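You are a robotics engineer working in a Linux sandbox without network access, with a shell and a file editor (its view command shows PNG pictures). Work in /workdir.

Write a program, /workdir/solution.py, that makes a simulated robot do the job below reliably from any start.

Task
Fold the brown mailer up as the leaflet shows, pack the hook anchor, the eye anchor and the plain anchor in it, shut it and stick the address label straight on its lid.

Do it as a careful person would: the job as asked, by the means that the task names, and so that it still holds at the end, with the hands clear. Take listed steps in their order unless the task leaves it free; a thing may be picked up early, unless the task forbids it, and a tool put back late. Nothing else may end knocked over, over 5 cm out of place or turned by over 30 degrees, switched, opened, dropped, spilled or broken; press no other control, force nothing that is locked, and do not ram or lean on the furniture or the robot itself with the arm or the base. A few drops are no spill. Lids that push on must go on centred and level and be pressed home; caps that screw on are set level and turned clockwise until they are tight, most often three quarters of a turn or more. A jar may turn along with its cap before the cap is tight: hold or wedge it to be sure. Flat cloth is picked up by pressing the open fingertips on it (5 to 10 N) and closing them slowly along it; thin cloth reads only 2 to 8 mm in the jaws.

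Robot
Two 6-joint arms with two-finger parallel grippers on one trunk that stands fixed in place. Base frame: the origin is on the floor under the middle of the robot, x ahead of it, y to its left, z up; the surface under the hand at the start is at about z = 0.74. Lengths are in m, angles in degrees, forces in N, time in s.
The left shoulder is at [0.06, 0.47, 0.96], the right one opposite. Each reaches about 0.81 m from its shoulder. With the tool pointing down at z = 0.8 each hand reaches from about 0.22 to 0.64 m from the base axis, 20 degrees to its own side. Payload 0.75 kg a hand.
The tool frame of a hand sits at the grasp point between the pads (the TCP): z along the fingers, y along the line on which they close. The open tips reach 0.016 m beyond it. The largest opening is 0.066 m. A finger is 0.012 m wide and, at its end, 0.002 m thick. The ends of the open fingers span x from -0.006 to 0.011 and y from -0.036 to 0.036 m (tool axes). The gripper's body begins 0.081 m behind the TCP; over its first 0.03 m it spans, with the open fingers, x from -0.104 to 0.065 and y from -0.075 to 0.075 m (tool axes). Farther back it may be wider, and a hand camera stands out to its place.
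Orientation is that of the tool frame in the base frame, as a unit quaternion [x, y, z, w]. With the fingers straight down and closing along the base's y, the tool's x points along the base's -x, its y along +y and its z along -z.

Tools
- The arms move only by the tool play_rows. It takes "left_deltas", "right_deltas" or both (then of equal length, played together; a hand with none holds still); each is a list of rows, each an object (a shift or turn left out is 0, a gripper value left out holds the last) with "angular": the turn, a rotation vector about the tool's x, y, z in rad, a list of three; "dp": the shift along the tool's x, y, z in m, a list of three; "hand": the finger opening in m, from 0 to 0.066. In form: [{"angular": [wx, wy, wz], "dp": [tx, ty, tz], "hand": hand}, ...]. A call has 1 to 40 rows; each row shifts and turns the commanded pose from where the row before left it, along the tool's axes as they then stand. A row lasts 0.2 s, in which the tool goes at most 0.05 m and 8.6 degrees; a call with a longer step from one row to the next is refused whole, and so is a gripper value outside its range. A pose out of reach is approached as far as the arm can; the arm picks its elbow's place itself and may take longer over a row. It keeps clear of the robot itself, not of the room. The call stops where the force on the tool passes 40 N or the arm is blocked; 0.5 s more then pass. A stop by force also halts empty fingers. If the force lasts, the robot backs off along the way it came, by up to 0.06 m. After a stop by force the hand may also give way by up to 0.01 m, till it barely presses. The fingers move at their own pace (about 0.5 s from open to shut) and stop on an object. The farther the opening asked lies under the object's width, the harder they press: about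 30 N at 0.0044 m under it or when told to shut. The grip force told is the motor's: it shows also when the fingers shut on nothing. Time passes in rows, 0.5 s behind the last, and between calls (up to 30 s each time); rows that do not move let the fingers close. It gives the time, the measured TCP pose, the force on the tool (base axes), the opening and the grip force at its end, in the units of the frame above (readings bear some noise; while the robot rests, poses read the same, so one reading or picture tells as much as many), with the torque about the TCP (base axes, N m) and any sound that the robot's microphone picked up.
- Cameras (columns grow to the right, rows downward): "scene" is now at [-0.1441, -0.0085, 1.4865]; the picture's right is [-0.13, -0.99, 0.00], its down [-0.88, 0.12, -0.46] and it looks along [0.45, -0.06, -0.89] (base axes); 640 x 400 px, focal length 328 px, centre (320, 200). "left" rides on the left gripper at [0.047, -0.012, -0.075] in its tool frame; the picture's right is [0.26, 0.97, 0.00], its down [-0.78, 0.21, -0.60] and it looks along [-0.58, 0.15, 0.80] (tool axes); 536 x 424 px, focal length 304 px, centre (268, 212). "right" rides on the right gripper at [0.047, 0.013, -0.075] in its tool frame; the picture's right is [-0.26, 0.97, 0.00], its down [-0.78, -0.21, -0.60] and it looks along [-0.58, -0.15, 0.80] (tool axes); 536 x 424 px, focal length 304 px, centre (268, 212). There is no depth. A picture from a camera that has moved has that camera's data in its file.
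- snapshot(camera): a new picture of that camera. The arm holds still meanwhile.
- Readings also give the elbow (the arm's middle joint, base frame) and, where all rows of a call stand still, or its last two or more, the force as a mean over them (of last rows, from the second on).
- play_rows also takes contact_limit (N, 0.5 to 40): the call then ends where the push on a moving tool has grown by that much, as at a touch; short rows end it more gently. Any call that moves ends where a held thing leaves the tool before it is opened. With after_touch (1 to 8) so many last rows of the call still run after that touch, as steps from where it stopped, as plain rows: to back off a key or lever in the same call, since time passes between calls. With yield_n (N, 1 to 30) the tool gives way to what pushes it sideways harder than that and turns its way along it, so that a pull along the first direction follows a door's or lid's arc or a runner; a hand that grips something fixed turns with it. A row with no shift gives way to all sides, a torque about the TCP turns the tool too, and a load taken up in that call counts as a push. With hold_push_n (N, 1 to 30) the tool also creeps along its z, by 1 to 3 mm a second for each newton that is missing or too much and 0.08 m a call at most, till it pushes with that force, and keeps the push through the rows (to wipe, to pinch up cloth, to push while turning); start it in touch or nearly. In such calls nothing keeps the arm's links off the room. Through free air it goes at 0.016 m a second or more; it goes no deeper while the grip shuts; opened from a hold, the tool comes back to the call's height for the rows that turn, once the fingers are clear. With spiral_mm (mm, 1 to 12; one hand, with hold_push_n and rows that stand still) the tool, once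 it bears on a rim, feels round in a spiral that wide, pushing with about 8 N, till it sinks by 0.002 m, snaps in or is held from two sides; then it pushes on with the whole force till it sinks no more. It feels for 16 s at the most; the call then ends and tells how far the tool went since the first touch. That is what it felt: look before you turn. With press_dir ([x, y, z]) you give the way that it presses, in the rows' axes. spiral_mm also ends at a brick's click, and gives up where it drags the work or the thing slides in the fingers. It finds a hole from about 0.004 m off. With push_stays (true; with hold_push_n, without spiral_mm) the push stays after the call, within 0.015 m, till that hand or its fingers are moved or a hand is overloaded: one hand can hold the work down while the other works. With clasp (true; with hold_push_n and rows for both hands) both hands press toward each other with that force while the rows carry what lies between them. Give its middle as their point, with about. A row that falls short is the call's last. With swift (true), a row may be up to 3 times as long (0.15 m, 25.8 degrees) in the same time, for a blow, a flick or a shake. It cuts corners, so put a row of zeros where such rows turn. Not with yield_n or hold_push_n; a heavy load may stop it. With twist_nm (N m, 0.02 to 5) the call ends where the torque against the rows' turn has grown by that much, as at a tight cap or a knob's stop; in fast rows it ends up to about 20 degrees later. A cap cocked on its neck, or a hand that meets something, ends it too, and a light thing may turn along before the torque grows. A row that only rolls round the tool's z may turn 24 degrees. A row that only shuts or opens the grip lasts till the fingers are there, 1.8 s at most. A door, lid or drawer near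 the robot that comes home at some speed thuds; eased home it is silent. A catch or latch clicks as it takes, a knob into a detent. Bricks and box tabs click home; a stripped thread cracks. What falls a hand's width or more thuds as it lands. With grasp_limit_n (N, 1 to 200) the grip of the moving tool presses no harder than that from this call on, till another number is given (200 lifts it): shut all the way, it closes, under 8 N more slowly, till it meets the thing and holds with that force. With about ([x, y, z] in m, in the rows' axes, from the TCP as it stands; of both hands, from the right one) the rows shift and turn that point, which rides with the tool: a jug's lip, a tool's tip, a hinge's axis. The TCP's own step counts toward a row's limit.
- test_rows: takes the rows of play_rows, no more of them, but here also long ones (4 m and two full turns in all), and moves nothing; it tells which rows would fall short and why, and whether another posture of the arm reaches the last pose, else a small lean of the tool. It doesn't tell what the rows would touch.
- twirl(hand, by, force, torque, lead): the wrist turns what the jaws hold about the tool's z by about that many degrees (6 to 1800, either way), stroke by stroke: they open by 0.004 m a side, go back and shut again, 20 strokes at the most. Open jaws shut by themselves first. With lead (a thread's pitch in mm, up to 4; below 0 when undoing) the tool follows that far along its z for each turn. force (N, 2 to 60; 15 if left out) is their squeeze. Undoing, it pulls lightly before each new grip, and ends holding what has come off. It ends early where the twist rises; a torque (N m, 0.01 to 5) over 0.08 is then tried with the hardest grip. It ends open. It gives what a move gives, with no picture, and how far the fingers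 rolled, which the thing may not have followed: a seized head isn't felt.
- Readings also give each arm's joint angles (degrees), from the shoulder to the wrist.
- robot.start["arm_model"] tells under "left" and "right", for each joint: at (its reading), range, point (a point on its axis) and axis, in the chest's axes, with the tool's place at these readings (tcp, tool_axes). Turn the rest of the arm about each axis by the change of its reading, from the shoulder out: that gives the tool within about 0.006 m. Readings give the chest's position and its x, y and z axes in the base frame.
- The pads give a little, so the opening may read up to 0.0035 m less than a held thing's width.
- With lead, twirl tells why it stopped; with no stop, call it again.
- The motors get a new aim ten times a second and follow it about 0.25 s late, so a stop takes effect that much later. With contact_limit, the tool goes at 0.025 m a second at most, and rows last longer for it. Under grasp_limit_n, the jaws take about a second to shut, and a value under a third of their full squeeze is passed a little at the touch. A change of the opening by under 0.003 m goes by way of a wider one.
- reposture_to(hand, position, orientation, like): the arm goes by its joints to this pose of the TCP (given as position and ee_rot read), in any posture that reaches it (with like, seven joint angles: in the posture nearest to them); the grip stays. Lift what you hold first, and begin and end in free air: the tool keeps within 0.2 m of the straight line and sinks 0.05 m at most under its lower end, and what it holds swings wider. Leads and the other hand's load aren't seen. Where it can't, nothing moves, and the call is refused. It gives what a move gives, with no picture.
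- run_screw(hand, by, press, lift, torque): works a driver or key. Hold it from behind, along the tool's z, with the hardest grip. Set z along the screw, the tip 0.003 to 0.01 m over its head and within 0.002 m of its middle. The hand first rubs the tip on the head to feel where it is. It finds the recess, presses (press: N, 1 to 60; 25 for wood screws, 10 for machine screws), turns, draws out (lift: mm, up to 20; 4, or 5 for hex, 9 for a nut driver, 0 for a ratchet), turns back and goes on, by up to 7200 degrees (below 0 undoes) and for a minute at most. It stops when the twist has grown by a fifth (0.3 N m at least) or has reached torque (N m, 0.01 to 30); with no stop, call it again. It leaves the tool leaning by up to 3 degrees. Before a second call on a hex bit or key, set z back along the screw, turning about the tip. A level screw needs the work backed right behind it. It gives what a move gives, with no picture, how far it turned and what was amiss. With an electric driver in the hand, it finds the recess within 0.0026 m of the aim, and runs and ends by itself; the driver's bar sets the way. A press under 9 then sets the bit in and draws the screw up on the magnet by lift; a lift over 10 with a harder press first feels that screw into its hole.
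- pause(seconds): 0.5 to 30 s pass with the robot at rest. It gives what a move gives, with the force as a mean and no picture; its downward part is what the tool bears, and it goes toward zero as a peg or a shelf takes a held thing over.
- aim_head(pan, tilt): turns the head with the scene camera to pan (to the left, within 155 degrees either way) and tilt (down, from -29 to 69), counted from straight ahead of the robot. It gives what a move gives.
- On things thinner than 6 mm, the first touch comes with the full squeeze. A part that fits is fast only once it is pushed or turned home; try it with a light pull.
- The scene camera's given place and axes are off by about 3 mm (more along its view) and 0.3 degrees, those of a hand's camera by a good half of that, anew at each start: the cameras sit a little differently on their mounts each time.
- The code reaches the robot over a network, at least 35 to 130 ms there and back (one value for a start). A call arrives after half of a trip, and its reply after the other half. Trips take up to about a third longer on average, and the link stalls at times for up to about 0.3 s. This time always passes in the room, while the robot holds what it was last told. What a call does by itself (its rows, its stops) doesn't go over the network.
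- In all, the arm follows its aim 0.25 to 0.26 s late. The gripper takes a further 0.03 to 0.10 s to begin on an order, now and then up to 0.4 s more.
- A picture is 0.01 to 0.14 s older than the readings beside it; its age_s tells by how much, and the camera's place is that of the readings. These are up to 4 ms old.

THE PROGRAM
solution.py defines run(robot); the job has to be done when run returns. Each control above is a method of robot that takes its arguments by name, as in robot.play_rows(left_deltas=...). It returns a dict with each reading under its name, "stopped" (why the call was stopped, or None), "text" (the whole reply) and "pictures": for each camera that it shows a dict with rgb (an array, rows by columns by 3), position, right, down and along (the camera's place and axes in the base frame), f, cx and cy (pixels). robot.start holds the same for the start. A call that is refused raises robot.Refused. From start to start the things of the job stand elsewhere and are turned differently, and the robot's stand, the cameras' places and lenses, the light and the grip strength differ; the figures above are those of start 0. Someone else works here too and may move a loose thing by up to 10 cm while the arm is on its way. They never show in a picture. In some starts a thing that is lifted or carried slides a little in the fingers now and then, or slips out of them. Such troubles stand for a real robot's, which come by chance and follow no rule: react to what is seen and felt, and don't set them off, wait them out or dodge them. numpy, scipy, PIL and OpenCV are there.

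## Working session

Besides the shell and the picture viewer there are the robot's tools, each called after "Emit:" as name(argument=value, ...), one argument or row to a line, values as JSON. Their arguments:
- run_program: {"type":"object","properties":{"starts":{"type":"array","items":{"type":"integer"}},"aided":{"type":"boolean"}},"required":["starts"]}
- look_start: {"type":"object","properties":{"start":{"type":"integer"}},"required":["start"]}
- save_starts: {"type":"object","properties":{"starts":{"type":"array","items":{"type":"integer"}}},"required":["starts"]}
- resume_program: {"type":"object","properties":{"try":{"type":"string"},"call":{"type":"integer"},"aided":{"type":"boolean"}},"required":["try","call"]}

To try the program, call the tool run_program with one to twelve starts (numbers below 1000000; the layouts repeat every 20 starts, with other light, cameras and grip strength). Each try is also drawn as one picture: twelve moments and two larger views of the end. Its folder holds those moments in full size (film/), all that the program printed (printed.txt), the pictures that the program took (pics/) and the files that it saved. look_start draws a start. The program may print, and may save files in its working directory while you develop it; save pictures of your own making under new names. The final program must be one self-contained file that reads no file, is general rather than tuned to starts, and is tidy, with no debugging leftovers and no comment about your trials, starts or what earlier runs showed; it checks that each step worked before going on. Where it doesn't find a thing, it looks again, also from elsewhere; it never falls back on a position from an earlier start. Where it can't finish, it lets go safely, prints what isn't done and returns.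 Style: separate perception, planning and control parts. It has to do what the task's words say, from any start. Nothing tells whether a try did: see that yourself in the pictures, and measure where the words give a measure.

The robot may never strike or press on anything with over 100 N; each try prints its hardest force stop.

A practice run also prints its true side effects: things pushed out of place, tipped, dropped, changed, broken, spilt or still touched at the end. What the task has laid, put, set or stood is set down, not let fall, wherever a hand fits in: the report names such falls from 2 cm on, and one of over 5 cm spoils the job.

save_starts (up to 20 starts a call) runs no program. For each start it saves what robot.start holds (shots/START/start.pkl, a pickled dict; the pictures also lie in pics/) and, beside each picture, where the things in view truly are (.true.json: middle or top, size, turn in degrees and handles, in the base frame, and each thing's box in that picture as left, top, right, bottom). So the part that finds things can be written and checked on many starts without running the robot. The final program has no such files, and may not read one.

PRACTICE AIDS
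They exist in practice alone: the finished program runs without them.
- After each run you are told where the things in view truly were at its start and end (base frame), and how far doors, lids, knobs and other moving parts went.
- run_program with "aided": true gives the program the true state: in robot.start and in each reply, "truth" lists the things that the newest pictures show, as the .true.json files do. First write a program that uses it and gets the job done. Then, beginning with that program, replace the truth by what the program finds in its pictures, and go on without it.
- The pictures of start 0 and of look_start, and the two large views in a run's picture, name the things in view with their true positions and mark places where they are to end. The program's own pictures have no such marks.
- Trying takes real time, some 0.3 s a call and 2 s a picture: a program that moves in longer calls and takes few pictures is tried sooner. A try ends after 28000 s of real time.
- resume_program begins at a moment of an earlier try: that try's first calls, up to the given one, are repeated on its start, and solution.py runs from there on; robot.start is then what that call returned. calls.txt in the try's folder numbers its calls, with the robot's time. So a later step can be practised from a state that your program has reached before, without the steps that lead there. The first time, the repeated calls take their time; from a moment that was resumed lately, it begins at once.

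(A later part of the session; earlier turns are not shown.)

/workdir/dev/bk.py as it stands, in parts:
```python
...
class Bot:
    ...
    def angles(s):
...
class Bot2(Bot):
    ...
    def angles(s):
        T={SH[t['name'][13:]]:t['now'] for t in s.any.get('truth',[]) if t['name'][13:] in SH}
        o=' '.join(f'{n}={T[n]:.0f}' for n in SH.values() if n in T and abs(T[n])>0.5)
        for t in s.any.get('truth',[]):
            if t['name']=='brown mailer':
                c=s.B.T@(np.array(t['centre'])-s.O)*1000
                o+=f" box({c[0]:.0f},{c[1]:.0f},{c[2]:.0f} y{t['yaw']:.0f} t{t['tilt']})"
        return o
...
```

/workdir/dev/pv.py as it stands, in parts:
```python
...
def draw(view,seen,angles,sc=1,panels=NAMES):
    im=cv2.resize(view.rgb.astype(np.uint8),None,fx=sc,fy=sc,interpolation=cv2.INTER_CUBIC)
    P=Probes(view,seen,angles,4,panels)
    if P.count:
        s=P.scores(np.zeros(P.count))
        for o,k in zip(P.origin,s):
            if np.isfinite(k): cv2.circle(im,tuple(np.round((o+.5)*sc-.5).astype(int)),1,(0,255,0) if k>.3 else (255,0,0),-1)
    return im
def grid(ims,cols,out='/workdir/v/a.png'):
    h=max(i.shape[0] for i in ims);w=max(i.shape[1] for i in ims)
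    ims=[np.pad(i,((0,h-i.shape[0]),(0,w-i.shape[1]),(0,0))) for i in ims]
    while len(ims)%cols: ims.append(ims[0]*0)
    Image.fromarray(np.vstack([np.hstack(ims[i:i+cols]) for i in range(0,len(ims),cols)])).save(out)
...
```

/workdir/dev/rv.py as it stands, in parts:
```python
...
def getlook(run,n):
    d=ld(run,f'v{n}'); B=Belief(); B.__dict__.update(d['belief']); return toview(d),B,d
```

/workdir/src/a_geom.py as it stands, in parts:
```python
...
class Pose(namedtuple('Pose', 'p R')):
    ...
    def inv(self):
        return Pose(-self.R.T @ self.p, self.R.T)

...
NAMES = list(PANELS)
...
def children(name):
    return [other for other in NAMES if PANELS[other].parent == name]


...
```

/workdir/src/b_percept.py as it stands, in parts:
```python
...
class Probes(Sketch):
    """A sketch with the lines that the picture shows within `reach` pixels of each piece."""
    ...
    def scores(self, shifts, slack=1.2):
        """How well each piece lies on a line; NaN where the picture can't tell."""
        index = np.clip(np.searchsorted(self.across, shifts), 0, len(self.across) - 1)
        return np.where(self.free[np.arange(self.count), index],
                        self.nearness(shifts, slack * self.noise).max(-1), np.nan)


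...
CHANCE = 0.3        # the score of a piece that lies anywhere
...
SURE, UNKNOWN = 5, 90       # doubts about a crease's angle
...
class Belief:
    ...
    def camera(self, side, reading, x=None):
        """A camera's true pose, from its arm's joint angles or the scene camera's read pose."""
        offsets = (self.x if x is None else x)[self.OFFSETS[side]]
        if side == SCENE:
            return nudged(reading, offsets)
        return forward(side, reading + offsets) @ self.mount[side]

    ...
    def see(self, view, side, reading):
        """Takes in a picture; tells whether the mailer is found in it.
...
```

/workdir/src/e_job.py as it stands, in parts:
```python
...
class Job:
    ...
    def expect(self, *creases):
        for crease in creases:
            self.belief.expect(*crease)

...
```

```bash
cd /workdir; sed -n 1,330p src/e_job.py
```

```text
CAMERAS = {**HAND, SCENE: 'scene'}
GAZES = ((0, 58), (20, 52), (-20, 52), (0, 45))     # the head's pan and tilt


class Eyes:
    """Takes the pictures, and keeps up to date what is known of the things and the arms."""

    def __init__(self, arms):
        self.arms, self.belief = arms, Belief()
        self.tray = self.feeder = self.gaze = None
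        self.has_mailer = False
        self.gauged = set()

    def picture(self, side):
        """A new view, and the reading from which its camera's true pose follows."""
        reply = self.arms.robot.snapshot(camera=CAMERAS[side])
        view = View(reply['pictures'][CAMERAS[side]])
        if side != SCENE and side not in self.gauged:
            self.belief.mount[side] = measure_mount(view, side)
            self.gauged.add(side)
        if side != SCENE:
            view.cover_fingers(self.belief.mount[side], self.arms.arm[side].width)
        return view, view.pose if side == SCENE else self.arms.arm[side].q

    def view(self, side):
        """A new view with its camera's true pose."""
        view, reading = self.picture(side)
        view.pose = self.belief.camera(side, reading)
        return view

    def look(self, side):
        """Finds the mailer about where it is believed to be."""
        view, reading = self.picture(side)
        if not self.belief.see(view, side, reading):
            self.belief.doubt(10, 4)
            if not self.belief.see(view, side, reading):
                raise Failed('the mailer does not look as expected')
        for hand, arm in self.arms.arm.items():
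            arm.calibrate(self.belief.offsets(hand))
        self.arms.frame = self.belief.place

    def gazes(self):
        """Turns the head to one gaze after the other."""
        for gaze in GAZES:
            if gaze != self.gaze:
                self.arms.take(self.arms.robot.aim_head(pan=gaze[0], tilt=gaze[1]))
                self.gaze = gaze
            yield gaze

    def survey(self):
        """Finds the mailer, the tray and the feeder anew with the scene camera."""
        mailer, tray, feeder = False, None, None
        for _ in self.gazes():
            view, reading = self.picture(SCENE)
            if self.has_mailer:
                mailer = mailer or self.belief.search(view, self.belief.place, 130, 40)
            else:
                mailer = mailer or self.belief.search(view, on_table(370, -20), 180, 180)
            view.pose = self.belief.camera(SCENE, reading)
            tray, feeder = tray or find_tray(view), feeder or find_feeder(view)
            self.tray, self.feeder = tray or self.tray, feeder or self.feeder
            if mailer and self.tray and self.feeder:
                self.has_mailer, self.arms.frame = True, self.belief.place
                return
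        raise Failed('the mailer, the tray or the label is not to be seen')

    def obstacles(self):
        return [self.tray, Block(self.tray.pose, self.tray.half - 25, 36),
                Block(self.feeder @ planar(31, 0), vec(71, 60), FEEDER_TOP + 2)]

    def anchor(self, anchor):
        """Finds an anchor with the scene camera: in the tray, or else on the table."""
        mailer = Block(self.belief.place, vec(62, 104), 60)
        for _ in self.gazes():
            view = self.view(SCENE)
            for around, reach, shun in ((self.tray.pose @ planar(0, 0, 0, 16), 100, [mailer]),
                                        (on_table(400, -200, 0, 9), 200, [mailer, self.tray])):
                score, pose = find_anchor(view, anchor, around, reach, shun)
                if score > 0.2:
                    return pose
        raise Failed(f'the {anchor.name} anchor is not to be seen')


def require(condition, complaint):
    if not condition:
        raise Failed(complaint)


class Hands:
    """Plays plans, with a look at the mailer before the fingers come close."""

    def __init__(self, arms, eyes):
        self.arms, self.eyes = arms, eyes
        self.keeping = set()        # hands that grip something which they must not drop
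        self.holding = set()        # hands that hold the card down

    def play(self, part, *plans, **options):
        """Plays one part of the plans together."""
        options.setdefault('learn', part in ('hover', 'near'))
        if part == 'work':
            self.eyes.belief.doubt(3, 1.2)
        require(self.arms.play({plan.side: getattr(plan, part) for plan in plans}, **options),
                'a hand was stopped on its way')

    def swing_points(self, side):
        """Places in free air beside the mailer, where a wrist may turn over."""
        x, y, _ = self.eyes.belief.place.p
        return [self.arms.frame.inv(vec(x + dx, y + side * dy, TABLE + height))
                for height in (180, 230) for dy in (240, 300, 190) for dx in (-10, -60, -110, 40)]

    def prepare(self, plan):
        """Brings an arm into a posture from which it can go straight to a plan's start."""
        arms, side, first = self.arms, plan.side, poses_of(plan)[0]
        if arms.can_go(side, first, wrist=plan.wrist):
            return
        points = self.swing_points(side)
        entry = next((arms.frame @ Pose(p, first.R) for p in points if reachable(
            side, plan.wrist, [arms.frame @ Pose(p, first.R), arms.frame @ first], JOINT_MARGIN - 3)), None)
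        require(entry, f'the {HAND[side]} arm cannot reach its work')
        now = arms.goal(side)
        if np.linalg.norm(now.p - points[0]) > 30 and side * (now.p - points[0]) @ V < 30:
            out = next((p for p in points if arms.can_go(side, Pose(p, now.R))), None)
            require(out is not None and arms.move(side, Way(out)), f'the {HAND[side]} arm is stuck')
        arms.turn_over(side, postures(side, entry)[plan.wrist])

    def hover(self, *plans, **options):
        for plan in plans:
            self.prepare(plan)
        self.play('hover', *plans, **options)

    def look(self, *plans):
        for plan in plans:
            self.eyes.look(plan.side)

    def approach(self, *plans):
        self.hover(*plans)
        self.look(*plans)
        self.play('near', *plans)

    def work(self, *plans):
        self.approach(*plans)
        self.play('work', *plans)

    def angle(self, name):
        """A crease's angle; where it is not known, it is looked at from elsewhere."""
        belief, side = self.eyes.belief, RIGHT if isinstance(name, str) else name[-1]
        for plan in plan_inspections(side):
            if belief.doubts[name] >= SURE and within_reach(plan, belief.place):
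                self.arms.frame = belief.place
                self.hover(plan)
                self.look(plan)
        require(belief.doubts[name] < SURE, 'a panel of the mailer is not to be seen')
        return belief.angles[name]

    def holds(self, side, least, most=OPEN):
        return least < self.arms.arm[side].width < most

    def let_go(self):
        """Backs both hands out of the work; one that holds the card down goes last."""
        arms = self.arms
        arms.frame = WORLD
        for side in sorted(set(HAND) - self.keeping, key=lambda side: side in self.holding):
            pose = arms.arm[side].pose
            if pose.p[2] < TABLE + 240:
                arms.move(side, Way(gap=0 if side in self.holding else OPEN, force=0 * Z), Way(),
                          grasp_limit_n=200)
                for back, up in ((40, 5), (40, 70)):
                    if arms.can_go(side, Pose(backed(pose, back) + up * Z, pose.R)):
                        arms.move(side, Way(backed(pose, back) + up * Z, speed=15))
        self.holding.clear()

    def hold(self, plan, looking=True):
        """Holds the card down until `release`."""
        self.hover(plan)
        if looking:
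            self.look(plan)
        self.holding.add(plan.side)
        self.play('near', plan)
        self.play('work', plan)

    def release(self, plan):
        self.play('leave', plan)
        self.holding.remove(plan.side)

    def park(self):
        self.arms.frame = WORLD
        free = [side for side in HAND if side not in self.keeping]
        self.hover(*map(plan_park, free), learn=False)
        for side, arm in self.arms.arm.items():
            if arm.unsure and side in free:
                self.arms.reposture(side, arm.q_goal + arm.offsets)


# ======================================================================================
# The job
# ======================================================================================

class Job:
    """The steps of the job. Each goes by what it finds, so that it can be begun anew."""

    TRIES = 4

    def __init__(self, robot):
        self.arms = Arms(robot)
        self.eyes = Eyes(self.arms)
        self.hands = Hands(self.arms, self.eyes)
        self.belief = self.eyes.belief
        self.rolled = []            # the sides that are locked
        self.picked = set()         # the anchors that have been lifted
        self.packed = []            # where anchors lie in the mailer, in its frame

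    def steps(self):
        return [('gauge the arms', self.gauge),
                *[(f'raise the {WALLS[end]} wall', partial(self.raise_wall, end)) for end in WALLS],
                *[(f'{what} on the {HAND[side]}', partial(step, side)) for side in (RIGHT, LEFT)
                  for what, step in (('fold the ears in', self.fold_ears), ('roll the side', self.roll_side))],
                ('seat the sides', self.seat_sides),
                *[(f'pack the {anchor.name} anchor', partial(self.pack, anchor)) for anchor in ANCHORS],
                ('bend the wings', self.bend_wings), ('bend the flap', self.bend_flap),
                ('square the wings', self.square_wings), ('shut the lid', self.shut_lid),
                ('stick the label on', self.stick_label), ('smooth the label', self.smooth_label)]

    def attempt(self, name, step):
        """Does a step, beginning anew where it goes wrong; tells whether it is done."""
        for _ in range(self.TRIES):
            try:
                self.hands.park()
                self.eyes.survey()
                step()
                return True
            except (Failed, self.arms.robot.Refused) as trouble:
                print(f'Trying to {name}: {trouble}.')
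                self.hands.let_go()
        return False

    def angle(self, name):
        return self.hands.angle(name)

    def expect(self, *creases):
        for crease in creases:
            self.belief.expect(*crease)

    def unsettle(self, *names):
        """These creases are about to be worked on; where they end is open till then."""
        self.expect(*[(name, self.belief.angles[name], UNKNOWN) for name in names])

    def gauge(self):
        for plans in zip(*map(plan_views, HAND)):
            x, y, _ = np.clip(self.belief.place.p, (300, -40, 0), (380, 10, 0))
            self.arms.frame = on_table(x, y)
            self.hands.hover(*plans)
            self.hands.look(*plans)

    def bring(self, wish, plans):
        """Slides the mailer to where there is room and reach for the plans."""
        for stroke in range(8):
            here, angles, obstacles = self.belief.place, self.belief.angles, self.eyes.obstacles()
            site = choose_site(here, wish, angles, plans, obstacles, 4 + 2 * stroke)
            if site is None:
                return
            route = choose_route(here, site, angles, obstacles)
            if self.angle('front') < 8:
                presses, route = choose_presses(route, obstacles)
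            else:
                presses = {side: Pose(vec(-12, side * 135, CARD), astride(side, 0)) for side in HAND}
            require(len(route) > 1, 'the mailer is out of reach')
            self.slide(route[1:], presses)
        raise Failed('the mailer does not come to its place')

    def slide(self, route, presses):
        def plans():
            place = self.belief.place
            path = [planar(*(place.inv @ pose).p[:2], pose.yaw - place.yaw) for pose in route]
            if self.rolled:
                return [plan_carry(self.rolled[0], path)]
            return [plan_drag(side, press, path) for side, press in presses.items()]

        self.hands.hover(*plans())
        self.hands.look(*plans())
        moves = plans()
        for part in ('near', 'work', 'leave'):
            self.hands.play(part, *moves)
        self.belief.put(route[-1], 8, 4)
        self.hands.park()
        self.eyes.survey()

    def nip(self, plan, crease):
        """Bends a flat edge up far enough for a finger to get under it."""
        for _ in range(3):
            if self.angle(crease) > 7:
                return
            self.hands.approach(plan)
            self.unsettle(crease)
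            self.hands.play('work', plan, grasp_limit_n=6)
            held = self.hands.holds(plan.side, 53)
            self.hands.play('leave', plan, grasp_limit_n=200)
            self.expect((crease, 12 if held else 2, 6))
            self.hands.look(plan)
        require(self.angle(crease) > 7, 'the edge did not come up')

    def raise_wall(self, end):
        hands, wall, ear = self.hands, WALLS[end], ('ear', end, RIGHT)
        start = self.angle(wall)
        if start > 75:
            return
        holds = {FRONT: [plan_hold(LEFT, 25, 30, 35, V)],
                 BACK: [plan_hold(LEFT, 5, 20, 20, V), plan_hold(LEFT, -20, 204, 10, V)]}[end]
        if start < 30:
            grasp, swing = plan_ear_scoop(end), plan_wall(end)
            later = [plan_ear_nip(BACK), plan_ear_scoop(BACK), plan_wall(BACK)] if end == FRONT else []
            self.bring(on_table(340, 15, 5), [*holds, plan_ear_nip(end), grasp, swing, *later])
            if start < 8:
                self.nip(plan_ear_nip(end), ear)
            grasp = plan_ear_scoop(end, self.angle(ear))
        else:
            grasp, swing, holds = plan_ear_pinch(end, start, self.angle(ear)), plan_wall(end, start), holds[-1:]
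            self.bring(on_table(340, 15, 5), [*holds, grasp, swing])
        hands.hover(grasp._replace(hover=grasp.hover[:1]))
        hands.hold(holds[0])
        hands.approach(grasp)
        self.unsettle(wall, ear)
        hands.play('work', grasp)
        require(hands.holds(RIGHT, 0.9), 'the ear is not in the fingers')
        hands.play('near', swing, learn=False)
        for hold, next_hold in zip(holds, holds[1:]):
            hands.release(hold)
            hands.hold(next_hold, looking=False)
        hands.play('work', swing)
```

```bash
cd /workdir; sed -n 330,600p src/e_job.py
```

```text
        hands.play('work', swing)
        self.arms.wait(WALL_WAIT[end])
        hands.play('leave', swing)
        self.expect((wall, 85, 8), (ear, 0, 8), (('ear', end, LEFT), {FRONT: -13, BACK: -1}[end], 4))
        hands.release(holds[-1])
        hands.look(swing)
        require(self.angle(wall) > 75, 'the wall does not stand')

    def fold_ears(self, side):
        hands, hold, nip = self.hands, plan_side_hold(side), plan_side_nip(side)
        sweeps = {end: plan_ear(end, side) for end in (BACK, FRONT) if self.angle(('ear', end, side)) < 72}
        if not sweeps:
            return
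        wish = {RIGHT: on_table(345, 40, 5), LEFT: on_table(355, -90, -5)}[side]
        later = [plan_erect(side), plan_side_scoop(side), plan_side_roll(side)] if not self.rolled else []
        self.bring(wish, [hold, nip, *sweeps.values(), *later])
        self.nip(nip, ('inner', side))
        hands.hold(hold)
        hands.hover(plan_ear_view(side))
        self.eyes.look(side)
        for end, sweep_in in sweeps.items():
            ear = ('ear', end, side)
            hands.hover(sweep_in)
            hands.play('near', sweep_in)
            self.unsettle(ear)
            hands.play('work', sweep_in)
            self.arms.wait(12)
            hands.play('leave', sweep_in)
            self.expect((ear, 88, 10))
            hands.look(sweep_in)
            require(self.angle(ear) > 72, 'an ear sprang back')
        hands.release(hold)

    def roll_side(self, side):
        hands, hold = self.hands, plan_side_hold(side)
        outer, top, inner = creases = [(name, side) for name in ('outer', 'top', 'inner')]
        nip, scoop = plan_side_nip(side), plan_side_scoop(side)
        erect = [] if self.rolled else [plan_erect(side)]

        def rolling():
            return plan_side_roll(side, *[self.belief.angles[crease] for crease in creases])

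        if self.angle(outer) < 84:
            wish = {RIGHT: on_table(345, 40, 5), LEFT: on_table(350, -95, -5)}[side]
            flat = self.angle(outer) < 22
            plans = [nip, scoop, plan_side_roll(side)] if flat else [rolling()]
            self.bring(wish, [hold, *erect, *plans, plan_side_lock(side, 8)])
            if flat:
                self.nip(nip, inner)
            hands.hold(hold)
            for plan in erect:
                hands.hover(plan)
                hands.play('work', plan)
                self.expect(*[(wall, 86, 3) for wall in WALLS.values()])
            if flat:
                hands.approach(scoop)
                self.unsettle(outer)
                hands.play('work', scoop)
                hands.play('leave', scoop)
                self.expect((outer, 39, 10), (inner, 15, 6))
            hands.hover(plan_side_roll(side))
            self.eyes.look(side)
            require(self.belief.angles[outer] > 22, 'the side did not come up')
            roll = rolling()
            hands.play('near', roll)
            self.expect((outer, 51, 10), (top, 32, 4), (inner, 68, 12))
            self.lock_side(side, roll)
            hands.release(hold)
            self.eyes.look(side)
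            require(self.angle(outer) > 84, 'the side did not lock')
        self.expect((outer, 90, 0), (top, 82, 0), (inner, 98, 0), *[(('ear', end, side), 90, 0) for end in WALLS])
        self.rolled.append(side)

    def lock_side(self, side, roll):
        """Rolls a side in, and works its two tabs home by their clicks."""
        arms, hands = self.arms, self.hands
        arms.clicks = 0
        hands.play('work', roll)
        for force in (8, 14, 20) if hands.holds(side, 6, 13) else ():
            lock = plan_side_lock(side, force)
            hands.play('work', lock)
            if arms.clicks >= 2:
                break
            arms.move(side, Way(gap=13, force=0 * Z), *lock.hover)
        if arms.clicks:
            self.expect((('outer', side), 90, 5), (('top', side), 80, 4), (('inner', side), 100, 4))
        hands.play('leave', plan_side_lock(side, 0) if arms.clicks else roll)

    def lid_tilt(self):
        return self.angle('back') + self.angle('lid') - 90

    def come_to_packing_place(self):
        plans = [*[plan(side, -6) for side in HAND for plan in (plan_wing_bend, plan_wing_squeeze)],
                 *map(plan_seat, HAND), plan_flap(-6), plan_shut(-6), plan_put(ANCHORS[0], -U, LEFT)]
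        self.bring(on_table(390, -25), plans)

    def seat_sides(self):
        self.come_to_packing_place()
        plans = [plan_seat(side) for side in HAND]
        self.hands.work(*plans)
        self.hands.play('leave', *plans)
        for side in HAND:
            self.expect((('outer', side), 90, 0), (('top', side), 86, 0), (('inner', side), 94, 0))

    def pack(self, anchor):
        hands = self.hands
        self.come_to_packing_place()
        if anchor in self.picked and self.lies_inside(anchor):
            return
        pick, put = self.pick(anchor)
        source, self.arms.frame = self.arms.frame, self.belief.place
        try:
            hands.play('hover', put, carrying=True)
            hands.look(put)
            for part in ('near', 'work'):
                hands.play(part, put, carrying=True)
            require(hands.holds(RIGHT, 8, 22), 'the anchor has slipped')
        except Failed:
            if hands.holds(RIGHT, 8, 22):
                self.put_back(pick, put, source)
            raise
        self.packed.append(Block(planar(put.work[0].p[0], 0), vec(12, 100), 30))
        hands.play('leave', put)

    def pick(self, anchor):
        """Lifts an anchor; gives the plans for picking it and for laying it in."""
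        arms, eyes, hands = self.arms, self.eyes, self.hands

        def packing(pose):
            height = pose.p[2] - TABLE
            arms.frame = pose @ planar(0, 0, 0, -height)
            plans = choose_packing(anchor, arms.frame, height, self.belief.place, self.belief.angles)
            require(plans, 'the anchor is out of reach')
            return plans

        pose = eyes.anchor(anchor)
        hands.hover(packing(pose)[0])
        score, pose = find_anchor(eyes.view(RIGHT), anchor, pose, 45)
        require(score > 0.4, 'the anchor is not where it was')
        pick, put = packing(pose)
        hands.hover(pick)
        hands.play('near', pick)
        hands.play('work', pick)
        require(hands.holds(RIGHT, 8, 22), 'the anchor is not in the fingers')
        self.picked.add(anchor)
        hands.play('leave', pick, carrying=True)
        return pick, put

    def put_back(self, pick, put, source):
        here = self.arms.at(RIGHT)
        self.arms.move(RIGHT, Way(backed(here, max(95 - here.p[2], 0)), speed=10), *put.leave[-2:])
        self.arms.frame = source
        for part in ('hover', 'near', 'work', 'leave'):
            self.hands.play(part, plan_put_back(pick))

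    def lies_inside(self, anchor):
        """Looks whether an anchor lies in the mailer."""
        peek = plan_peek()
        self.hands.hover(peek)
        self.hands.look(peek)
        place = self.belief.place
        others = [Block(place @ other.pose, *other[1:]) for other in self.packed]
        score, pose = find_anchor(self.eyes.view(RIGHT), anchor, place @ planar(0, 0, 0, 11), 70, others)
        self.hands.play('leave', peek)
        return score > 0.35 and (np.abs(place.inv(pose.p)[:2]) < (WALL_U, WING_V)).all()

    def bend_wings(self):
        self.come_to_packing_place()
        self.work_wings(plan_wing_bend, 40, 58)

    def square_wings(self):
        self.work_wings(plan_wing_squeeze, 88, 99)

    def work_wings(self, planner, least, expected):
        """Works on those wings, both at once, that are not yet bent as far as `least`."""
        hands, wings = self.hands, [('wing', side) for side in HAND]
        sides = [side for side in HAND if self.angle(('wing', side)) < least]
        if not sides:
            return
        plans = [planner(side, self.lid_tilt()) for side in sides]
        hands.hover(*plans)
        hands.look(*plans)
        plans = [planner(side, self.lid_tilt()) for side in sides]
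        hands.play('near', *plans)
        self.unsettle(*[('wing', side) for side in sides])
        hands.play('work', *plans)
        hands.play('leave', *plans)
        self.expect(*[(('wing', side), expected, 10) for side in sides], ('lid', self.angle('lid'), 3))
        hands.look(*plans)
        require(min(map(self.angle, wings)) > least, 'a wing sprang back')

    def bend_flap(self):
        if self.angle('flap') > 40:
            return
        self.hands.hover(plan_flap(self.lid_tilt()))
        self.eyes.look(RIGHT)
        plan = plan_flap(self.lid_tilt())
        self.hands.play('near', plan)
        self.unsettle('flap')
        self.hands.play('work', plan)
        self.hands.play('leave', plan)
        self.expect(('flap', 60, 10), ('lid', self.angle('lid'), 3))
        self.hands.look(plan)
        require(self.angle('flap') > 40, 'the flap sprang back')

    def shut_lid(self):
        if self.lid_tilt() < 84:
            self.hands.hover(plan_shut(self.lid_tilt()))
            self.eyes.look(RIGHT)
            plan = plan_shut(self.lid_tilt())
            self.hands.play('near', plan)
            self.unsettle('lid')
            self.hands.play('work', plan)
            self.arms.wait(10)
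            self.hands.play('leave', plan)
            self.expect(('back', 90, 2), ('lid', 90, 5), ('flap', 90, 0), *[(('wing', side), 90, 0) for side in HAND])
            self.hands.look(plan)
            require(self.lid_tilt() > 84, 'the lid sprang back')
        self.expect(('back', 90, 0), ('lid', 90, 0), ('front', 90, 0))

    def peel_label(self):
        arms, eyes, hands, peel = self.arms, self.eyes, self.hands, plan_peel()
        arms.frame = eyes.feeder
        hands.hover(peel)
        place = find_feeder(eyes.view(LEFT), eyes.feeder, 30, 18)
        require(place, 'the label is not where it was')
        arms.frame = place
        for part in ('near', 'work', 'leave'):
            hands.play(part, peel)

    def stick_label(self):
        arms, eyes, hands = self.arms, self.eyes, self.hands
        (show, watch), tack = plan_show(), plan_tack()
        if LEFT not in hands.keeping:
            self.peel_label()
            hands.keeping.add(LEFT)
        arms.frame = self.belief.place
        hands.hover(watch)
        hands.look(watch)
        hands.play('hover', show, carrying=True)
        hanging = Pose(arms.arm[LEFT].pose.p, arms.frame.R @ turn(V, LABEL_DIP)) @ planar(LABEL_AHEAD, 0)
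        found = find_label(eyes.view(RIGHT), [hanging], 20, 24)
        hands.keeping.clear()
        require(found, 'the label is not in the fingers')
        lay = plan_lay(hanging.inv @ found)
        for part in ('hover', 'near', 'work'):
            hands.play(part, lay, carrying=True)
        hands.hover(tack)
        hands.play('near', tack)
        hands.play('work', tack)
        hands.play('leave', lay)
        hands.play('leave', tack)

    def smooth_label(self):
        plan = plan_smooth()
        self.hands.work(plan)
        self.hands.play('leave', plan)


def run(robot):
    job = Job(robot)
    steps_left = job.steps()
    while steps_left and job.attempt(*steps_left[0]):
        steps_left.pop(0)
    if steps_left:
        print('Not done:', '; '.join(name for name, _ in steps_left))
    job.hands.park()
```

```bash
cd /workdir; ls runs | tail -15; grep -h -i "short" runs/063*/printed.txt | cut -c1-330 | head -20; cat pr.sh
```

```text
062_start4
062_start5
062_start7
063_start0
063_start13
063_start16
063_start18
063_start19
063_start2
063_start3
063_start4
063_start5
063_start7
063_start8
063_start9
  !! 61  ["right hand out of reach, approached as far as the arm can: row 1 (row 1: the arm can't take that pose from this posture; short by 0.0 m and 3.0 degree"]
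  !! 79  ["right hand out of reach, approached as far as the arm can: row 21 (row 21: the arm would meet the robot's body; short by 0.001 m and 3.0 degrees)"]
  !! 53  ['right hand out of reach, approached as far as the arm can: row 1 (row 1: the arm is stretched; short by 0.0 m and 4.0 degrees)']
  !! 71  ["right hand out of reach, approached as far as the arm can: row 22 (row 22: the arm would meet the robot's body; short by 0.003 m and 4.0 degrees)"]
  !! 177  ["left hand out of reach, approached as far as the arm can: row 1 (row 1: the arm can't take that pose from this posture; short by 0.0 m and 5.0 degrees"]
#!/bin/bash
# pr.sh run [grep pattern]
for d in /workdir/runs/$1*; do echo "=== $d"; grep -v '^ *$' $d/printed.txt | grep -E "${2:-.}" | cut -c1-${3:-200}; done
```

```bash
cd /workdir; d=$(ls -d runs/063*start7); sed -n '/seat the sides/,$p' $d/printed.txt | cut -c1-220 | grep -v '^\s*$' | head -150
```

```text
## 214 seat the sides t=678
216 search ok 0.83/79 err(-5.1,0.9,0.3,0.3) at(378,-97,-8) 2s
218 right ok 0.81/72 err(-4.8,0.5,0.3,0.3) at(378,-97,-8)
220   work seat_sides:2151 r(12,-23,33) e(-0.1,-0.4,-0.6) F(-5,-10,1) w8.3 box(14,71,7) tilt1
223 search ok 0.88/76 err(-5.6,1.8,0.3,0.3) at(397,-27,-1) 2s
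226 left ok 0.69/69 err(-5.9,1.7,0.3,0.7) at(397,-27,-1)
227 right ok 0.74/82 err(-6.1,1.5,0.3,0.4) at(397,-27,-1)
229   work seat_sides:2153 l(-8,90,62) e(-0.3,-0.9,1.4) F(-3,2,22) w2.5 r(-8,-92,63) e(-0.5,-0.9,1.5) F(1,4,26) w2.9
## 230 pack the hook anchor t=726
234 search ok 0.87/76 err(-6.2,1.9,0.3,0.3) at(397,-27,-1) Rt86/81 2s
235 find_anchor 0.30 [ 389. -293.  756.] err(-1.1,-6.5,1.0,-5.8)
237 find_anchor 0.72 [ 392. -286.  756.] err(-7.9,-4.2,1.0,-0.6)
239   near pack:2163 r(1,1,23) e(0.8,4.0,-0.4) F(4,-6,3) w35.9
240   work pack:2163 r(-1,2,11) e(-1.0,2.2,0.9) F(2,-4,3) w13.0
243 right ok 0.80/46 err(-5.8,1.9,0.1,1.2) at(397,-27,-1) Rt86/81
245   work pack:2169 r(29,19,10) e(0.4,1.6,2.5) F(-8,-12,6) w12.9
## 246 pack the eye anchor t=762
248 search ok 0.89/76 err(-5.3,2.3,0.1,0.1) at(396,-28,-1) Rt86/81 2s
249 find_anchor 0.49 [ 456. -295.  756.] err(0.6,-5.1,1.0,-1.8)
251 find_anchor 0.75 [ 456. -293.  756.] err(-0.9,-4.7,1.0,1.2)
254   work pack:2163 r(-1,1,11) e(-0.8,0.8,1.2) F(2,-3,4) w21.2
  ~~ 256 right off [  5.3   0.6 -31.4] [-1.3  1.3  0.1]
  !! 257 stopped in row 3 (right hand): the force on the tool passed its limit at 41 N (the readings are from after the stop); the commande []
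261   work pack:2173 r(1,-1,11) e(0.6,-1.4,0.8) F(4,-9,7) w21.4
Trying to pack the eye anchor: a hand was stopped on its way.
269 search ok 0.82/75 err(-2.6,5.6,0.1,-0.0) at(448,19,25) 2s
272 right ok 0.77/64 err(-4.2,5.3,0.2,0.1) at(448,19,25) B87/86
274   work pack:2160 r(-114,-103,32) e(0.3,0.4,-2.4) F(12,4,-5) w8.4
277 search ok 0.88/77 err(-5.4,2.5,0.2,-0.0) at(397,-28,0) 2s
279 right ok 0.76/118 err(-6.0,2.7,0.3,0.1) at(397,-28,0)
280 find_anchor 0.00 [321.  37. 751.] err(-320.2,-166.7,-3.7,-161.4)
282 find_anchor 0.27 [ 519. -290.  756.] err(-11.3,58.8,1.0,-0.8)
286 find_anchor 0.53 [ 521. -298.  756.] err(-3.0,61.8,1.0,2.2)
289   work pack:2163 r(-4,1,12) e(-3.6,0.5,2.1) F(-0,3,5) w12.7
292 right ok 0.92/49 err(-6.4,4.7,0.2,0.2) at(397,-28,0)
294   work pack:2169 r(-14,16,9) e(-1.7,-0.5,2.2) F(-7,-11,6) w12.7
## 295 pack the plain anchor t=867
297 search ok 0.87/77 err(-5.6,2.6,0.2,-0.1) at(397,-28,0) 2s
298 find_anchor 0.52 [ 449. -317.  756.] err(306.5,61.2,4.0,169.8)
300 find_anchor 0.80 [ 454. -291.  756.] err(280.5,66.1,4.0,-7.2)
303   work pack:2163 r(0,-2,8) e(0.3,-1.6,-1.6) F(0,-1,5) w13.0
306 right ok 0.83/47 err(-6.4,5.0,0.2,0.3) at(397,-28,0)
308   work pack:2169 r(9,33,9) e(0.8,0.9,2.0) F(-8,-13,4) w12.9
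## 309 bend the wings t=902
311 search ok 0.89/74 err(-5.5,2.3,0.2,0.2) at(397,-28,0) 2s
313 left ok 0.84/98 err(-5.7,2.9,0.3,-0.3) at(397,-28,0)
314 right ok 0.77/95 err(-5.8,2.6,0.3,-0.2) at(397,-28,0)
315   near bend_wings:2222 l(66,116,127) e(-1.1,0.7,-3.8) F(-0,2,3) w40.1 r(67,-114,130) e(0.0,1.2,-1.0) F(2,0,4) w39.8
317   work bend_wings:2222 l(38,101,129) e(-5.1,-0.7,-4.2) F(8,-12,2) w2.1 r(40,-102,131) e(-3.2,0.0,-2.2) F(1,2,2) w2.0 lw=59 rw=58
319 left ok 0.74/104 err(-7.9,3.0,0.3,-1.0) at(398,-28,0) lw59/57 rw50/56
320 right ok 0.74/104 err(-6.7,1.8,0.4,-1.0) at(398,-28,0)
## 320 bend the flap t=930
322 search ok 0.87/67 err(-6.7,1.4,0.4,-0.0) at(398,-28,0) 2s
324 right ok 0.89/79 err(-7.8,1.4,0.4,0.1) at(398,-28,0)
327   work bend_flap:2253 r(47,-40,163) e(4.0,0.3,0.4) F(-2,1,10) w2.1 T=109
329 right ok 0.83/51 err(-7.6,-0.2,0.3,0.6) at(399,-27,-1) T62/62
## 329 square the wings t=960
331 search ok 0.84/66 err(-6.9,1.2,0.3,0.0) at(399,-27,-1) 3s
333 left ok 0.76/42 err(-6.0,0.9,0.4,-0.2) at(399,-27,-1)
334 right ok 0.78/37 err(-6.3,1.0,0.4,0.0) at(399,-27,-1)
336   work square_wings:2225 l(67,63,115) e(7.0,8.0,-1.0) F(-5,9,4) w6.3 r(67,-63,114) e(7.0,-8.3,-1.4) F(-5,-8,4) w5.7 lw=172 rw=172
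338 left ok 0.79/97 err(-5.4,1.2,0.3,0.5) at(399,-27,-1) lw104/99 rw91/99?
339 right ok 0.81/101 err(-6.6,1.3,0.2,0.1) at(399,-27,-1) rw102/99
## 339 shut the lid t=988
341 search ok 0.87/67 err(-7.2,0.6,0.2,-0.0) at(399,-27,-1) 2s
343 right ok 0.79/109 err(-7.8,0.8,0.3,-0.0) at(399,-27,-1) B86/85
344   near shut_lid:2264 r(78,-17,200) e(-2.0,-1.3,-3.8) F(-15,-13,-4) w48.0
346   work shut_lid:2266 r(-46,-11,58) e(5.6,-1.2,-2.8) F(-1,-2,5) w60.7 Lid=91
349 right ok 0.72/91 err(-8.8,1.0,0.3,0.5) at(404,-24,0) B89/91 Lid92/91 lw90/98 rw90/98
## 349 stick the label on t=1028
351 search ok 0.77/47 err(-9.2,-1.3,0.3,-0.5) at(404,-24,0) rw90/98 2s
354 find_feeder 0.00 None 
Trying to stick the label on: the label is not where it was.
359   hover park:1914 l(328,419,1001) e(-2.4,-1.4,1.0) F(6,-2,2) w66.0 r(335,-421,1013) e(5.5,-1.1,12.6) F(-0,0,-2) w66.0
360 search ok 0.75/47 err(-9.2,1.4,0.3,-0.8) at(404,-24,0) rw90/98 3s
363 find_feeder 0.00 None 
Trying to stick the label on: the label is not where it was.
368   hover _run_module_as_main:203 l(329,422,998) e(-1.2,2.3,-1.6) F(7,-2,1) w66.0 r(336,-421,1014) e(5.7,-1.3,13.6) F(1,0,-0) w66.0
END 368 step 15/17 t=1065 ['pack the eye anchor x2', 'stick the label on x2 FAILED']
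```

```bash
cd /workdir; cp -r src old/src_063; cat dev/rv.py; cat dev/show.py; cat dev/dry2.py; cat dev/lay.py; cat dev/moves.py
```

```text
# tools for looking at a run of the Job
exec(open('/workdir/dev/lay.py').read()); exec(open('/workdir/src/e_job.py').read())
_z=open('/workdir/src/z_dev.py').read(); exec(_z[_z.index('SH='):_z.index('def plain')])
def rdir(run): return glob.glob(f'/workdir/runs/{run}*')[0]
def ld(run,name): return unpack(pickle.load(open(f'{rdir(run)}/{name}.pkl','rb')))
def toview(d): return View({**d['pic'],'rgb':cv2.imdecode(d['pic']['rgb'],-1)})
def getlook(run,n):
    d=ld(run,f'v{n}'); B=Belief(); B.__dict__.update(d['belief']); return toview(d),B,d
# show.py run:n ... : picture with the belief's lines after the look
exec(open('/workdir/dev/rv.py').read())
ims=[]
for a in sys.argv[1:]:
    run,n=a.split(':'); v,B,d=getlook(run,int(n))
    if d['kind']=='see':
        side,reading=d['args']; ok=B.see(v,side,reading)
        if not ok:
            ths=found; globals()['found']=lambda f:True; B.see(v,side,reading); globals()['found']=ths
        seen=B.camera(side,reading).inv@B.place
    else:
        reading=v.pose; ok=B.search(v,*d['args']); seen=B.camera(SCENE,reading).inv@B.place
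    im=draw(v,seen,B.angles,1.4); cv2.putText(im,f'{a} {ok}',(5,15),0,.5,(255,255,0)); ims.append(im)
grid(ims,2)
# dry run of the Job on a layout, with a robot that follows exactly and eyes that know
exec(open('/workdir/dev/lay.py').read()); exec(open('/workdir/src/e_job.py').read())
import traceback
src=open('/workdir/dev/clear.py').read(); exec(src[src.index('def poly_pts'):src.index('Q0=')])
PTS={n:p[::2] for n,p in PTS.items()}
GP={}
def gp(g):
    g=int(g/6)*6+3
    if g not in GP: GP[g]=gpts(g)[::2]
    return GP[g]
class Fake:
    class Refused(Exception): pass
    def __init__(s,n):
        s.start=start(n); s.t=0; s.calls=0; s.pics=0; s.q={k:np.delete(s.start[HAND[k]+'_joint angles'],2) for k in HAND}; s.gap={k:66 for k in HAND}; s.worst={}; s.job=None; s.O=obstacles(n); s.width={}; s.rep=0
        s.start=s.reply()
    def reply(s):
        r={'stopped':None,'text':'click click','pictures':{}}; s.calls+=1
        for k,q in s.q.items():
            T=forward(k,q)@Pose(-TIP,np.eye(3)); n=HAND[k]
            r.update({n+'_position':T.p/1000,n+'_ee_rot':Rotation.from_matrix(T.R).as_quat(),n+'_width':max(s.gap[k],0)/1000,n+'_ft_force':[0,0,0],n+'_joint angles':np.insert(q,2,0),n+'_grip_force':0})
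        return r
    def check(s,side,kind=''):
        st=[f for f in traceback.extract_stack() if f.filename=='<string>']
        fr=sys._getframe(); part=None; names=[]
        while fr:
            if fr.f_code.co_name=='play' and 'part' in fr.f_locals: part=fr.f_locals['part']
            if fr.f_code.co_name in dir(Job)+['park','prepare'] and not fr.f_code.co_name.startswith('_'): names.append(f'{fr.f_code.co_name}:{fr.f_lineno}')
            fr=fr.f_back
        where=f'{s.step}|{"<".join(n for n in names if not n.startswith("attempt"))}|{part or kind}|{HAND[side]}'
        q=s.q[side]; T=forward(side,q); g=s.gap[side]; P=gp(g); W=T(P); far=P[:,2]<-30; B=s.job.belief
        m=dict(table=W[far,2].min()-TABLE,plate=MOUNTING_PLATE.distance(W).min(),joint=min((q-JOINT_LOW).min(),(JOINT_HIGH-q).min())+3,q5=abs(q[4]) if kind!='repost' else 99)
        if 'pack' not in s.step: m['tray']=clearance(W,s.O[:2])
        else: m['tray']=clearance(W[far],s.O[:2])
        m['feeder']=clearance(W if 'stick' not in s.step else W[far],s.O[2:])
        o=forward(-side,s.q[-side])
        if np.linalg.norm(o.p-T.p)<400: m['other']=min(d.min() for d in gdist(T.inv(o(gp(s.gap[-side]))),g).values())-5
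        if part in(None,'hover','near') or 'pack' in s.step:
            F=fold(B.angles); L=T.inv@B.place
            if np.linalg.norm(L.p)<480:
              for n in PANELS:
                D=gdist((L@F[n])(PTS[n]),g,0); k=min(D,key=lambda k:D[k].min()); d=D[k].min()-1.5
                m['card '+nm(n)+' '+k]=d+(7 if part in('near','work') and k=='finger' else 0)
        for k,v in m.items():
            if v<8 and v<s.worst.get((where,k),(99,))[0]: s.worst[where,k]=(v,B.place.inv(T.p).round(),q.round())
    def pause(s,seconds): s.t+=seconds; return s.reply()
    def reposture_to(s,hand,like,**k):
        side=1 if hand=='left' else -1; s.t+=4; a=s.q[side]; b=np.delete(like,2); s.rep+=1
        A,B_=forward(side,a)(-TIP),forward(side,b)(-TIP)
        for x in np.linspace(0,1,16):
            s.q[side]=a+x*(b-a); s.check(side,'repost'); p=forward(side,s.q[side])(-TIP); d=np.linalg.norm(np.linspace(A,B_,20)-p,axis=1).min()
            if 200-d<s.worst.get((s.step,'dev'),(20,))[0]: s.worst[s.step,'dev']=(200-d,a.round(),b.round())
        return s.reply()
    def play_rows(s,**k): s.t+=0.7+0.2*len(k.get('left_deltas') or k.get('right_deltas')); return s.reply()
    def snapshot(s,camera): return s.reply()
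    def aim_head(s,**k): return s.reply()
def dry(n,verbose=True):
    F=Fake(n); T=things(n); job=Job(F); F.job=job; E=job.eyes; B=job.belief; B.put(tbox(T.values()),0,0)
    row0=Arm.row_to
    def row_to(self,goal,gap,force):
        r=row0(self,goal,gap,force); F.q[self.side]=self.q_goal; F.gap[self.side]=gap; F.check(self.side); return r
    Arm.row_to=row_to
    def look(side): F.pics+=1; job.arms.frame=B.place; B.doubts.update({k:min(v,2) for k,v in B.doubts.items()})
    def survey():
        F.pics+=1; job.arms.frame=B.place; E.tray=F.O[0]; E.feeder=lpose(T['address label'])
    E.look=look; E.survey=survey; E.view=lambda side:None
    E.anchor=lambda a:(lambda p:planar(*p.p[:2],p.yaw,TABLE+16))(apose(T[a.name+' anchor']))
    G=globals(); G['find_anchor']=lambda v,a,p,r,*k:(1,p); G['find_feeder']=lambda v,p,*a:p; G['find_label']=lambda v,p,*a:p[0]
    job.hands.holds=lambda *a:True
    sites=[]
    if 'cs0' not in G: G['cs0']=choose_site
    def cs(here,wish,angles,plans,*a):
        r=cs0(here,wish,angles,plans,*a)
        if r is None and not all(within_reach(p,here) for p in plans): print(n,'NO SITE',F.step,[i for i,p in enumerate(plans) if not within_reach(p,here)])
        return r
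    G['choose_site']=cs
    for name,step in job.steps():
        if B.angles['back']>50 and 'label' not in name: B.angles['back']=84
        F.step=name; t=F.t; p=B.place
        try: job.hands.park(); survey(); step()
        except Failed as e: print(n,'FAILED',name,e,[f'{f.name}:{f.lineno}' for f in traceback.extract_tb(e.__traceback__)][1:]); break
        if np.linalg.norm(p.p-B.place.p)>1: sites.append(f'{name[:12]}({B.place.p[0]:.0f},{B.place.p[1]:.0f},{B.place.yaw:.0f})')
    Arm.row_to=row0
    print(n,'time',round(F.t),'calls',F.calls,'pics',F.pics,'repostures',F.rep,*sites,flush=True)
    return F
if __name__=='__main__':
    lim=float(sys.argv[1])
    for n in map(int,sys.argv[2:]):
        F=dry(n)
        for (w,k),v in F.worst.items():
            if v[0]<lim: print('   ',k,round(v[0]),w,v[1],v[2] if k in('joint','q5','dev') else '')
exec(open('/workdir/dev/pv.py').read())
def things(n):
    d={}
    for f in glob.glob(f'/workdir/shots/{n}/pics/*.true.json'):
        t=json.load(open(f)); t=t if isinstance(t,list) else t.get('things',t)
        d.update({x['name']:x for x in t})
    return d
def start(n): return pickle.load(open(f'/workdir/shots/{n}/start.pkl','rb'))
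def apose(t):
    d=vec(cos(t['yaw']),sin(t['yaw']),0); return Pose(1000*vec(*t['centre'])+(33-500*t['size'][0])*d,turn(Z,t['yaw']))
def lpose(t): return Pose(1000*vec(*t['centre']),turn(Z,t['yaw']+90))
def obstacles(n):
    T=things(n); e=T['eye anchor']; tr=on_table(1000*e['centre'][0],1000*e['centre'][1],e['yaw'])@planar(-4,-1); L=lpose(T['address label'])
    return [Block(tr,vec(87,110),16),Block(tr,vec(62,85),36),Block(L@planar(31,0),vec(71,60),77)]
import sys,re,glob,numpy as np
for d in sorted(glob.glob(f'/workdir/runs/{sys.argv[1]}*')):
    last={}; out=[]; n=None
    P=open(d+'/printed.txt').read()
    work={int(m[1]):m[2] for m in re.finditer(r'^(\d+) +work (\w+)',P,re.M)}
    for l in open(d+'/trace.txt'):
        m=re.match(r'(\d+) (\w+) t=(\d+)',l)
        if m: n=int(m[1]); t=m[3]
        for k,p,yaw in re.findall(r'\| ([a-z ]{5}) \[([^\]]*)\] (-?[\d.]+)',l):
            p=np.array(p.split(),float); yaw=float(yaw)
            if k in('brown','orang','label'):
                if k in last and (np.linalg.norm(p-last[k][0])>(12 if k=='brown' else 4) or abs((yaw-last[k][1]+180)%360-180)>5): out.append(f"{n}:{k[0]}({p[0]-last[k][0][0]:.0f},{p[1]-last[k][0][1]:.0f},{(yaw-last[k][1]+180)%360-180:.0f})")
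                last[k]=p,yaw
    print(d[-10:],' '.join(out))
    print('     ',' '.join(f'{m[2][:1]}{m[2].split()[-1][:2]}@{m[1]}/{m[3]}' for m in re.finditer(r'^## (\d+) (.*) t=(\d+)',P,re.M)))
```

```bash
cd /workdir; d=$(ls -d runs/063*start2); sed -n '/shut the lid/,$p' $d/printed.txt | cut -c1-220 | grep -v '^\s*$' | head -50; ls $d | tr '\n' ' ' | cut -c1-1500
```

```text
## 397 shut the lid t=1289
399 search ok 0.84/73 err(-2.8,-1.5,1.2,-0.1) at(396,-22,-2) lw103/98 rw103/98 3s
401 right ok 0.76/111 err(-3.5,-2.2,1.2,-0.1) at(396,-22,-2) rw103/98
404   work shut_lid:2266 r(-47,-12,64) e(4.2,-1.7,3.4) F(-3,-3,11) w60.4 Lid=85
407 right ok 0.56/93 err(-2.4,0.0,1.1,0.2) at(399,-23,-1) B89/91 Lid92/53 T90/49 rw90/98
## 407 stick the label on t=1332
409 search ok 0.70/52 err(-4.1,-1.2,1.1,-2.1) at(399,-23,-1) rw90/98 2s
412 find_feeder 0.00 [463. 270. 815.] err(-0.5,2.0,0.0,0.5)
414   work stick_label:2288 l(-24,-3,7) e(3.5,-2.5,6.6) F(-7,3,12) w0.5
417 right NO 0.22/48 err(-4.1,-1.2,1.1,-2.1) at(399,-23,-1) F90/85 Lid90/53 T90/49
417 right NO 0.22/48 err(-4.1,-1.2,1.1,-2.1) at(399,-23,-1) F90/85 Lid90/53 T90/49
Trying to stick the label on: the mailer does not look as expected.
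422 search ok 0.75/52 err(-4.1,-0.9,1.1,-1.6) at(399,-23,-1) F90/85 Lid90/53 T90/49 2s
422 find_feeder 0.00 None 
424 right NO 0.22/48 err(-4.1,-0.9,1.1,-1.6) at(399,-23,-1) F90/85 Lid90/53 T90/49
424 right NO 0.23/48 err(-4.1,-0.9,1.1,-1.6) at(399,-23,-1) F90/85 Lid90/53 T90/49
Trying to stick the label on: the mailer does not look as expected.
END 428 step 15/17 t=1378 ['stick the label on x2 FAILED']
calls.txt f326.pkl f328.pkl f340.pkl f342.pkl f354.pkl f356.pkl f412.pkl film film.png pics printed.txt solution.py st0.pkl st12.pkl st185.pkl st217.pkl st264.pkl st300.pkl st321.pkl st337.pkl st351.pkl st365.pkl st376.pkl st385.pkl st397.pkl st407.pkl st427.pkl st53.pkl st88.pkl trace.txt v101.pkl v104.pkl v105.pkl v11.pkl v112.pkl v115.pkl v116.pkl v12.pkl v123.pkl v126.pkl v127.pkl v134.pkl v137.pkl v138.pkl v14.pkl v145.pkl v148.pkl v149.pkl v156.pkl v158.pkl v16.pkl v163.pkl v166.pkl v17.pkl v172.pkl v178.pkl v184.pkl v191.pkl v194.pkl v202.pkl v210.pkl v217.pkl v22.pkl v221.pkl v223.pkl v228.pkl v230.pkl v235.pkl v238.pkl v24.pkl v243.pkl v245.pkl v25.pkl v251.pkl v257.pkl v263.pkl v268.pkl v270.pkl v277.pkl v280.pkl v285.pkl v293.pkl v3.pkl v30.pkl v300.pkl v304.pkl v307.pkl v314.pkl v317.pkl v318.pkl v32.pkl v325.pkl v334.pkl v339.pkl v348.pkl v353.pkl v362.pkl v367.pkl v369.pkl v37.pkl v370.pkl v375.pkl v376.pkl v378.pkl v380.pkl v385.pkl v389.pkl v391.pkl v392.pkl v396.pkl v397.pkl v399.pkl v40.pkl v401.pkl v407.pkl v409.pkl v417.pkl v422.pkl v424.pkl v44.pkl v5.pkl v53.pkl v55.pkl v57.pkl v6.pkl v62.pkl v67.pkl v71.pkl v8.pkl v84.pkl v88.pkl v9.pkl v90.pkl v93.pkl v94.pkl 
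```

```bash
cd /workdir; cat > dev/t_shut.py <<'E'
exec(open('/workdir/dev/rv.py').read())
ims=[]
for run,n in (('063_start2',407),('063_start7',349),('063_start2',417)):
    v,B,d=getlook(run,n); side,reading=d['args']
    B.expect('lid',90,UNKNOWN)
    fit,acc=B.fit(v,side,reading); print(run,n,'base fit',round(fit.score,2),fit.pieces,round(fit.merit,1),fit.x.round(1))
    acc(); seen=B.camera(side,reading).inv@B.place
    index=NAMES.index('lid'); out=[]
    for angle in range(-20,126,4):
        pr=Probes(v,seen,{**B.angles,'lid':angle},10,['lid',*children('lid')])
        if pr.count:
            sc=pr.scores(np.zeros(pr.count),2)[pr.beside==index]; out.append(f'{angle}:{np.nansum(sc-1.4*CHANCE):.1f}')
    print(' '.join(out))
    v,B,d=getlook(run,n); B.expect('lid',90,UNKNOWN); print(B.see(v,side,reading),B.angles['lid'],B.doubts['lid'],B.angles['flap'])
    ims.append(draw(v,B.camera(side,reading).inv@B.place,B.angles,1.4))
grid(ims,2)
E
OMP_NUM_THREADS=1 python3 dev/t_shut.py
```

```text
063_start2 407 base fit 0.61 63 18.4 [ 2.9 -0.1 -0.5  0.   0.1  1.4  0.1  0. ]
-20:-1.5 -16:-2.0 -12:-2.5 -8:-3.2 -4:-2.6 0:-2.1 4:-2.9 8:-3.0 12:-2.2 16:-1.8 20:-1.8 24:-0.7 28:-0.6 32:1.2 36:-1.4 40:-3.6 44:-4.6 48:-4.8 52:-1.6 56:1.4 60:-4.1 64:-4.6 68:-4.1 72:-2.5 76:-1.8 80:-2.6 84:0.1 88:-2.5 92:0.3 96:-0.1 100:0.1 104:-0.5 108:-0.4 112:-2.2 116:-3.3 120:-0.6 124:-1.6
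True 90 90 90
063_start7 349 base fit 0.72 62 23.7 [ 3.   2.8 -0.6 -0.1 -0.   2.  -0.5  0. ]
-20:0.3 -16:-0.8 -12:-0.7 -8:-2.9 -4:-2.0 0:-2.7 4:-1.1 8:-2.1 12:-2.2 16:-0.6 20:-1.4 24:-1.2 28:-0.2 32:-0.5 36:-2.8 40:-3.5 44:-4.6 48:-5.2 52:-5.7 56:-6.0 60:-5.9 64:-5.8 68:-4.4 72:-2.2 76:-2.0 80:-0.3 84:2.5 88:9.0 92:9.1 96:3.8 100:1.4 104:-1.6 108:-3.4 112:-4.1 116:-3.8 120:-3.5 124:-1.8
True 91.2707706873989 0.6854592771667573 90
063_start2 417 base fit 0.12 21 -3.9 [ 5.   1.3  0.   0.  -0.   1.5]
-20:-5.1 -16:-6.0 -12:-6.4 -8:-6.7 -4:-5.7 0:-6.4 4:-4.7 8:-2.5 12:-3.4 16:-3.1 20:-4.3 24:-7.4 28:-7.5 32:-9.0 36:-9.7 40:-8.2 44:-7.7 48:-6.3 52:-4.4 56:-0.5 60:-2.4 64:-3.4 68:-3.8 72:-3.8 76:-3.6 80:-4.0 84:-4.7 88:-4.7 92:-4.9 96:-5.9 100:-6.0 104:-5.5 108:-5.9 112:-5.6 116:-6.5 120:-6.6 124:-2.8
False 90 90 90
```

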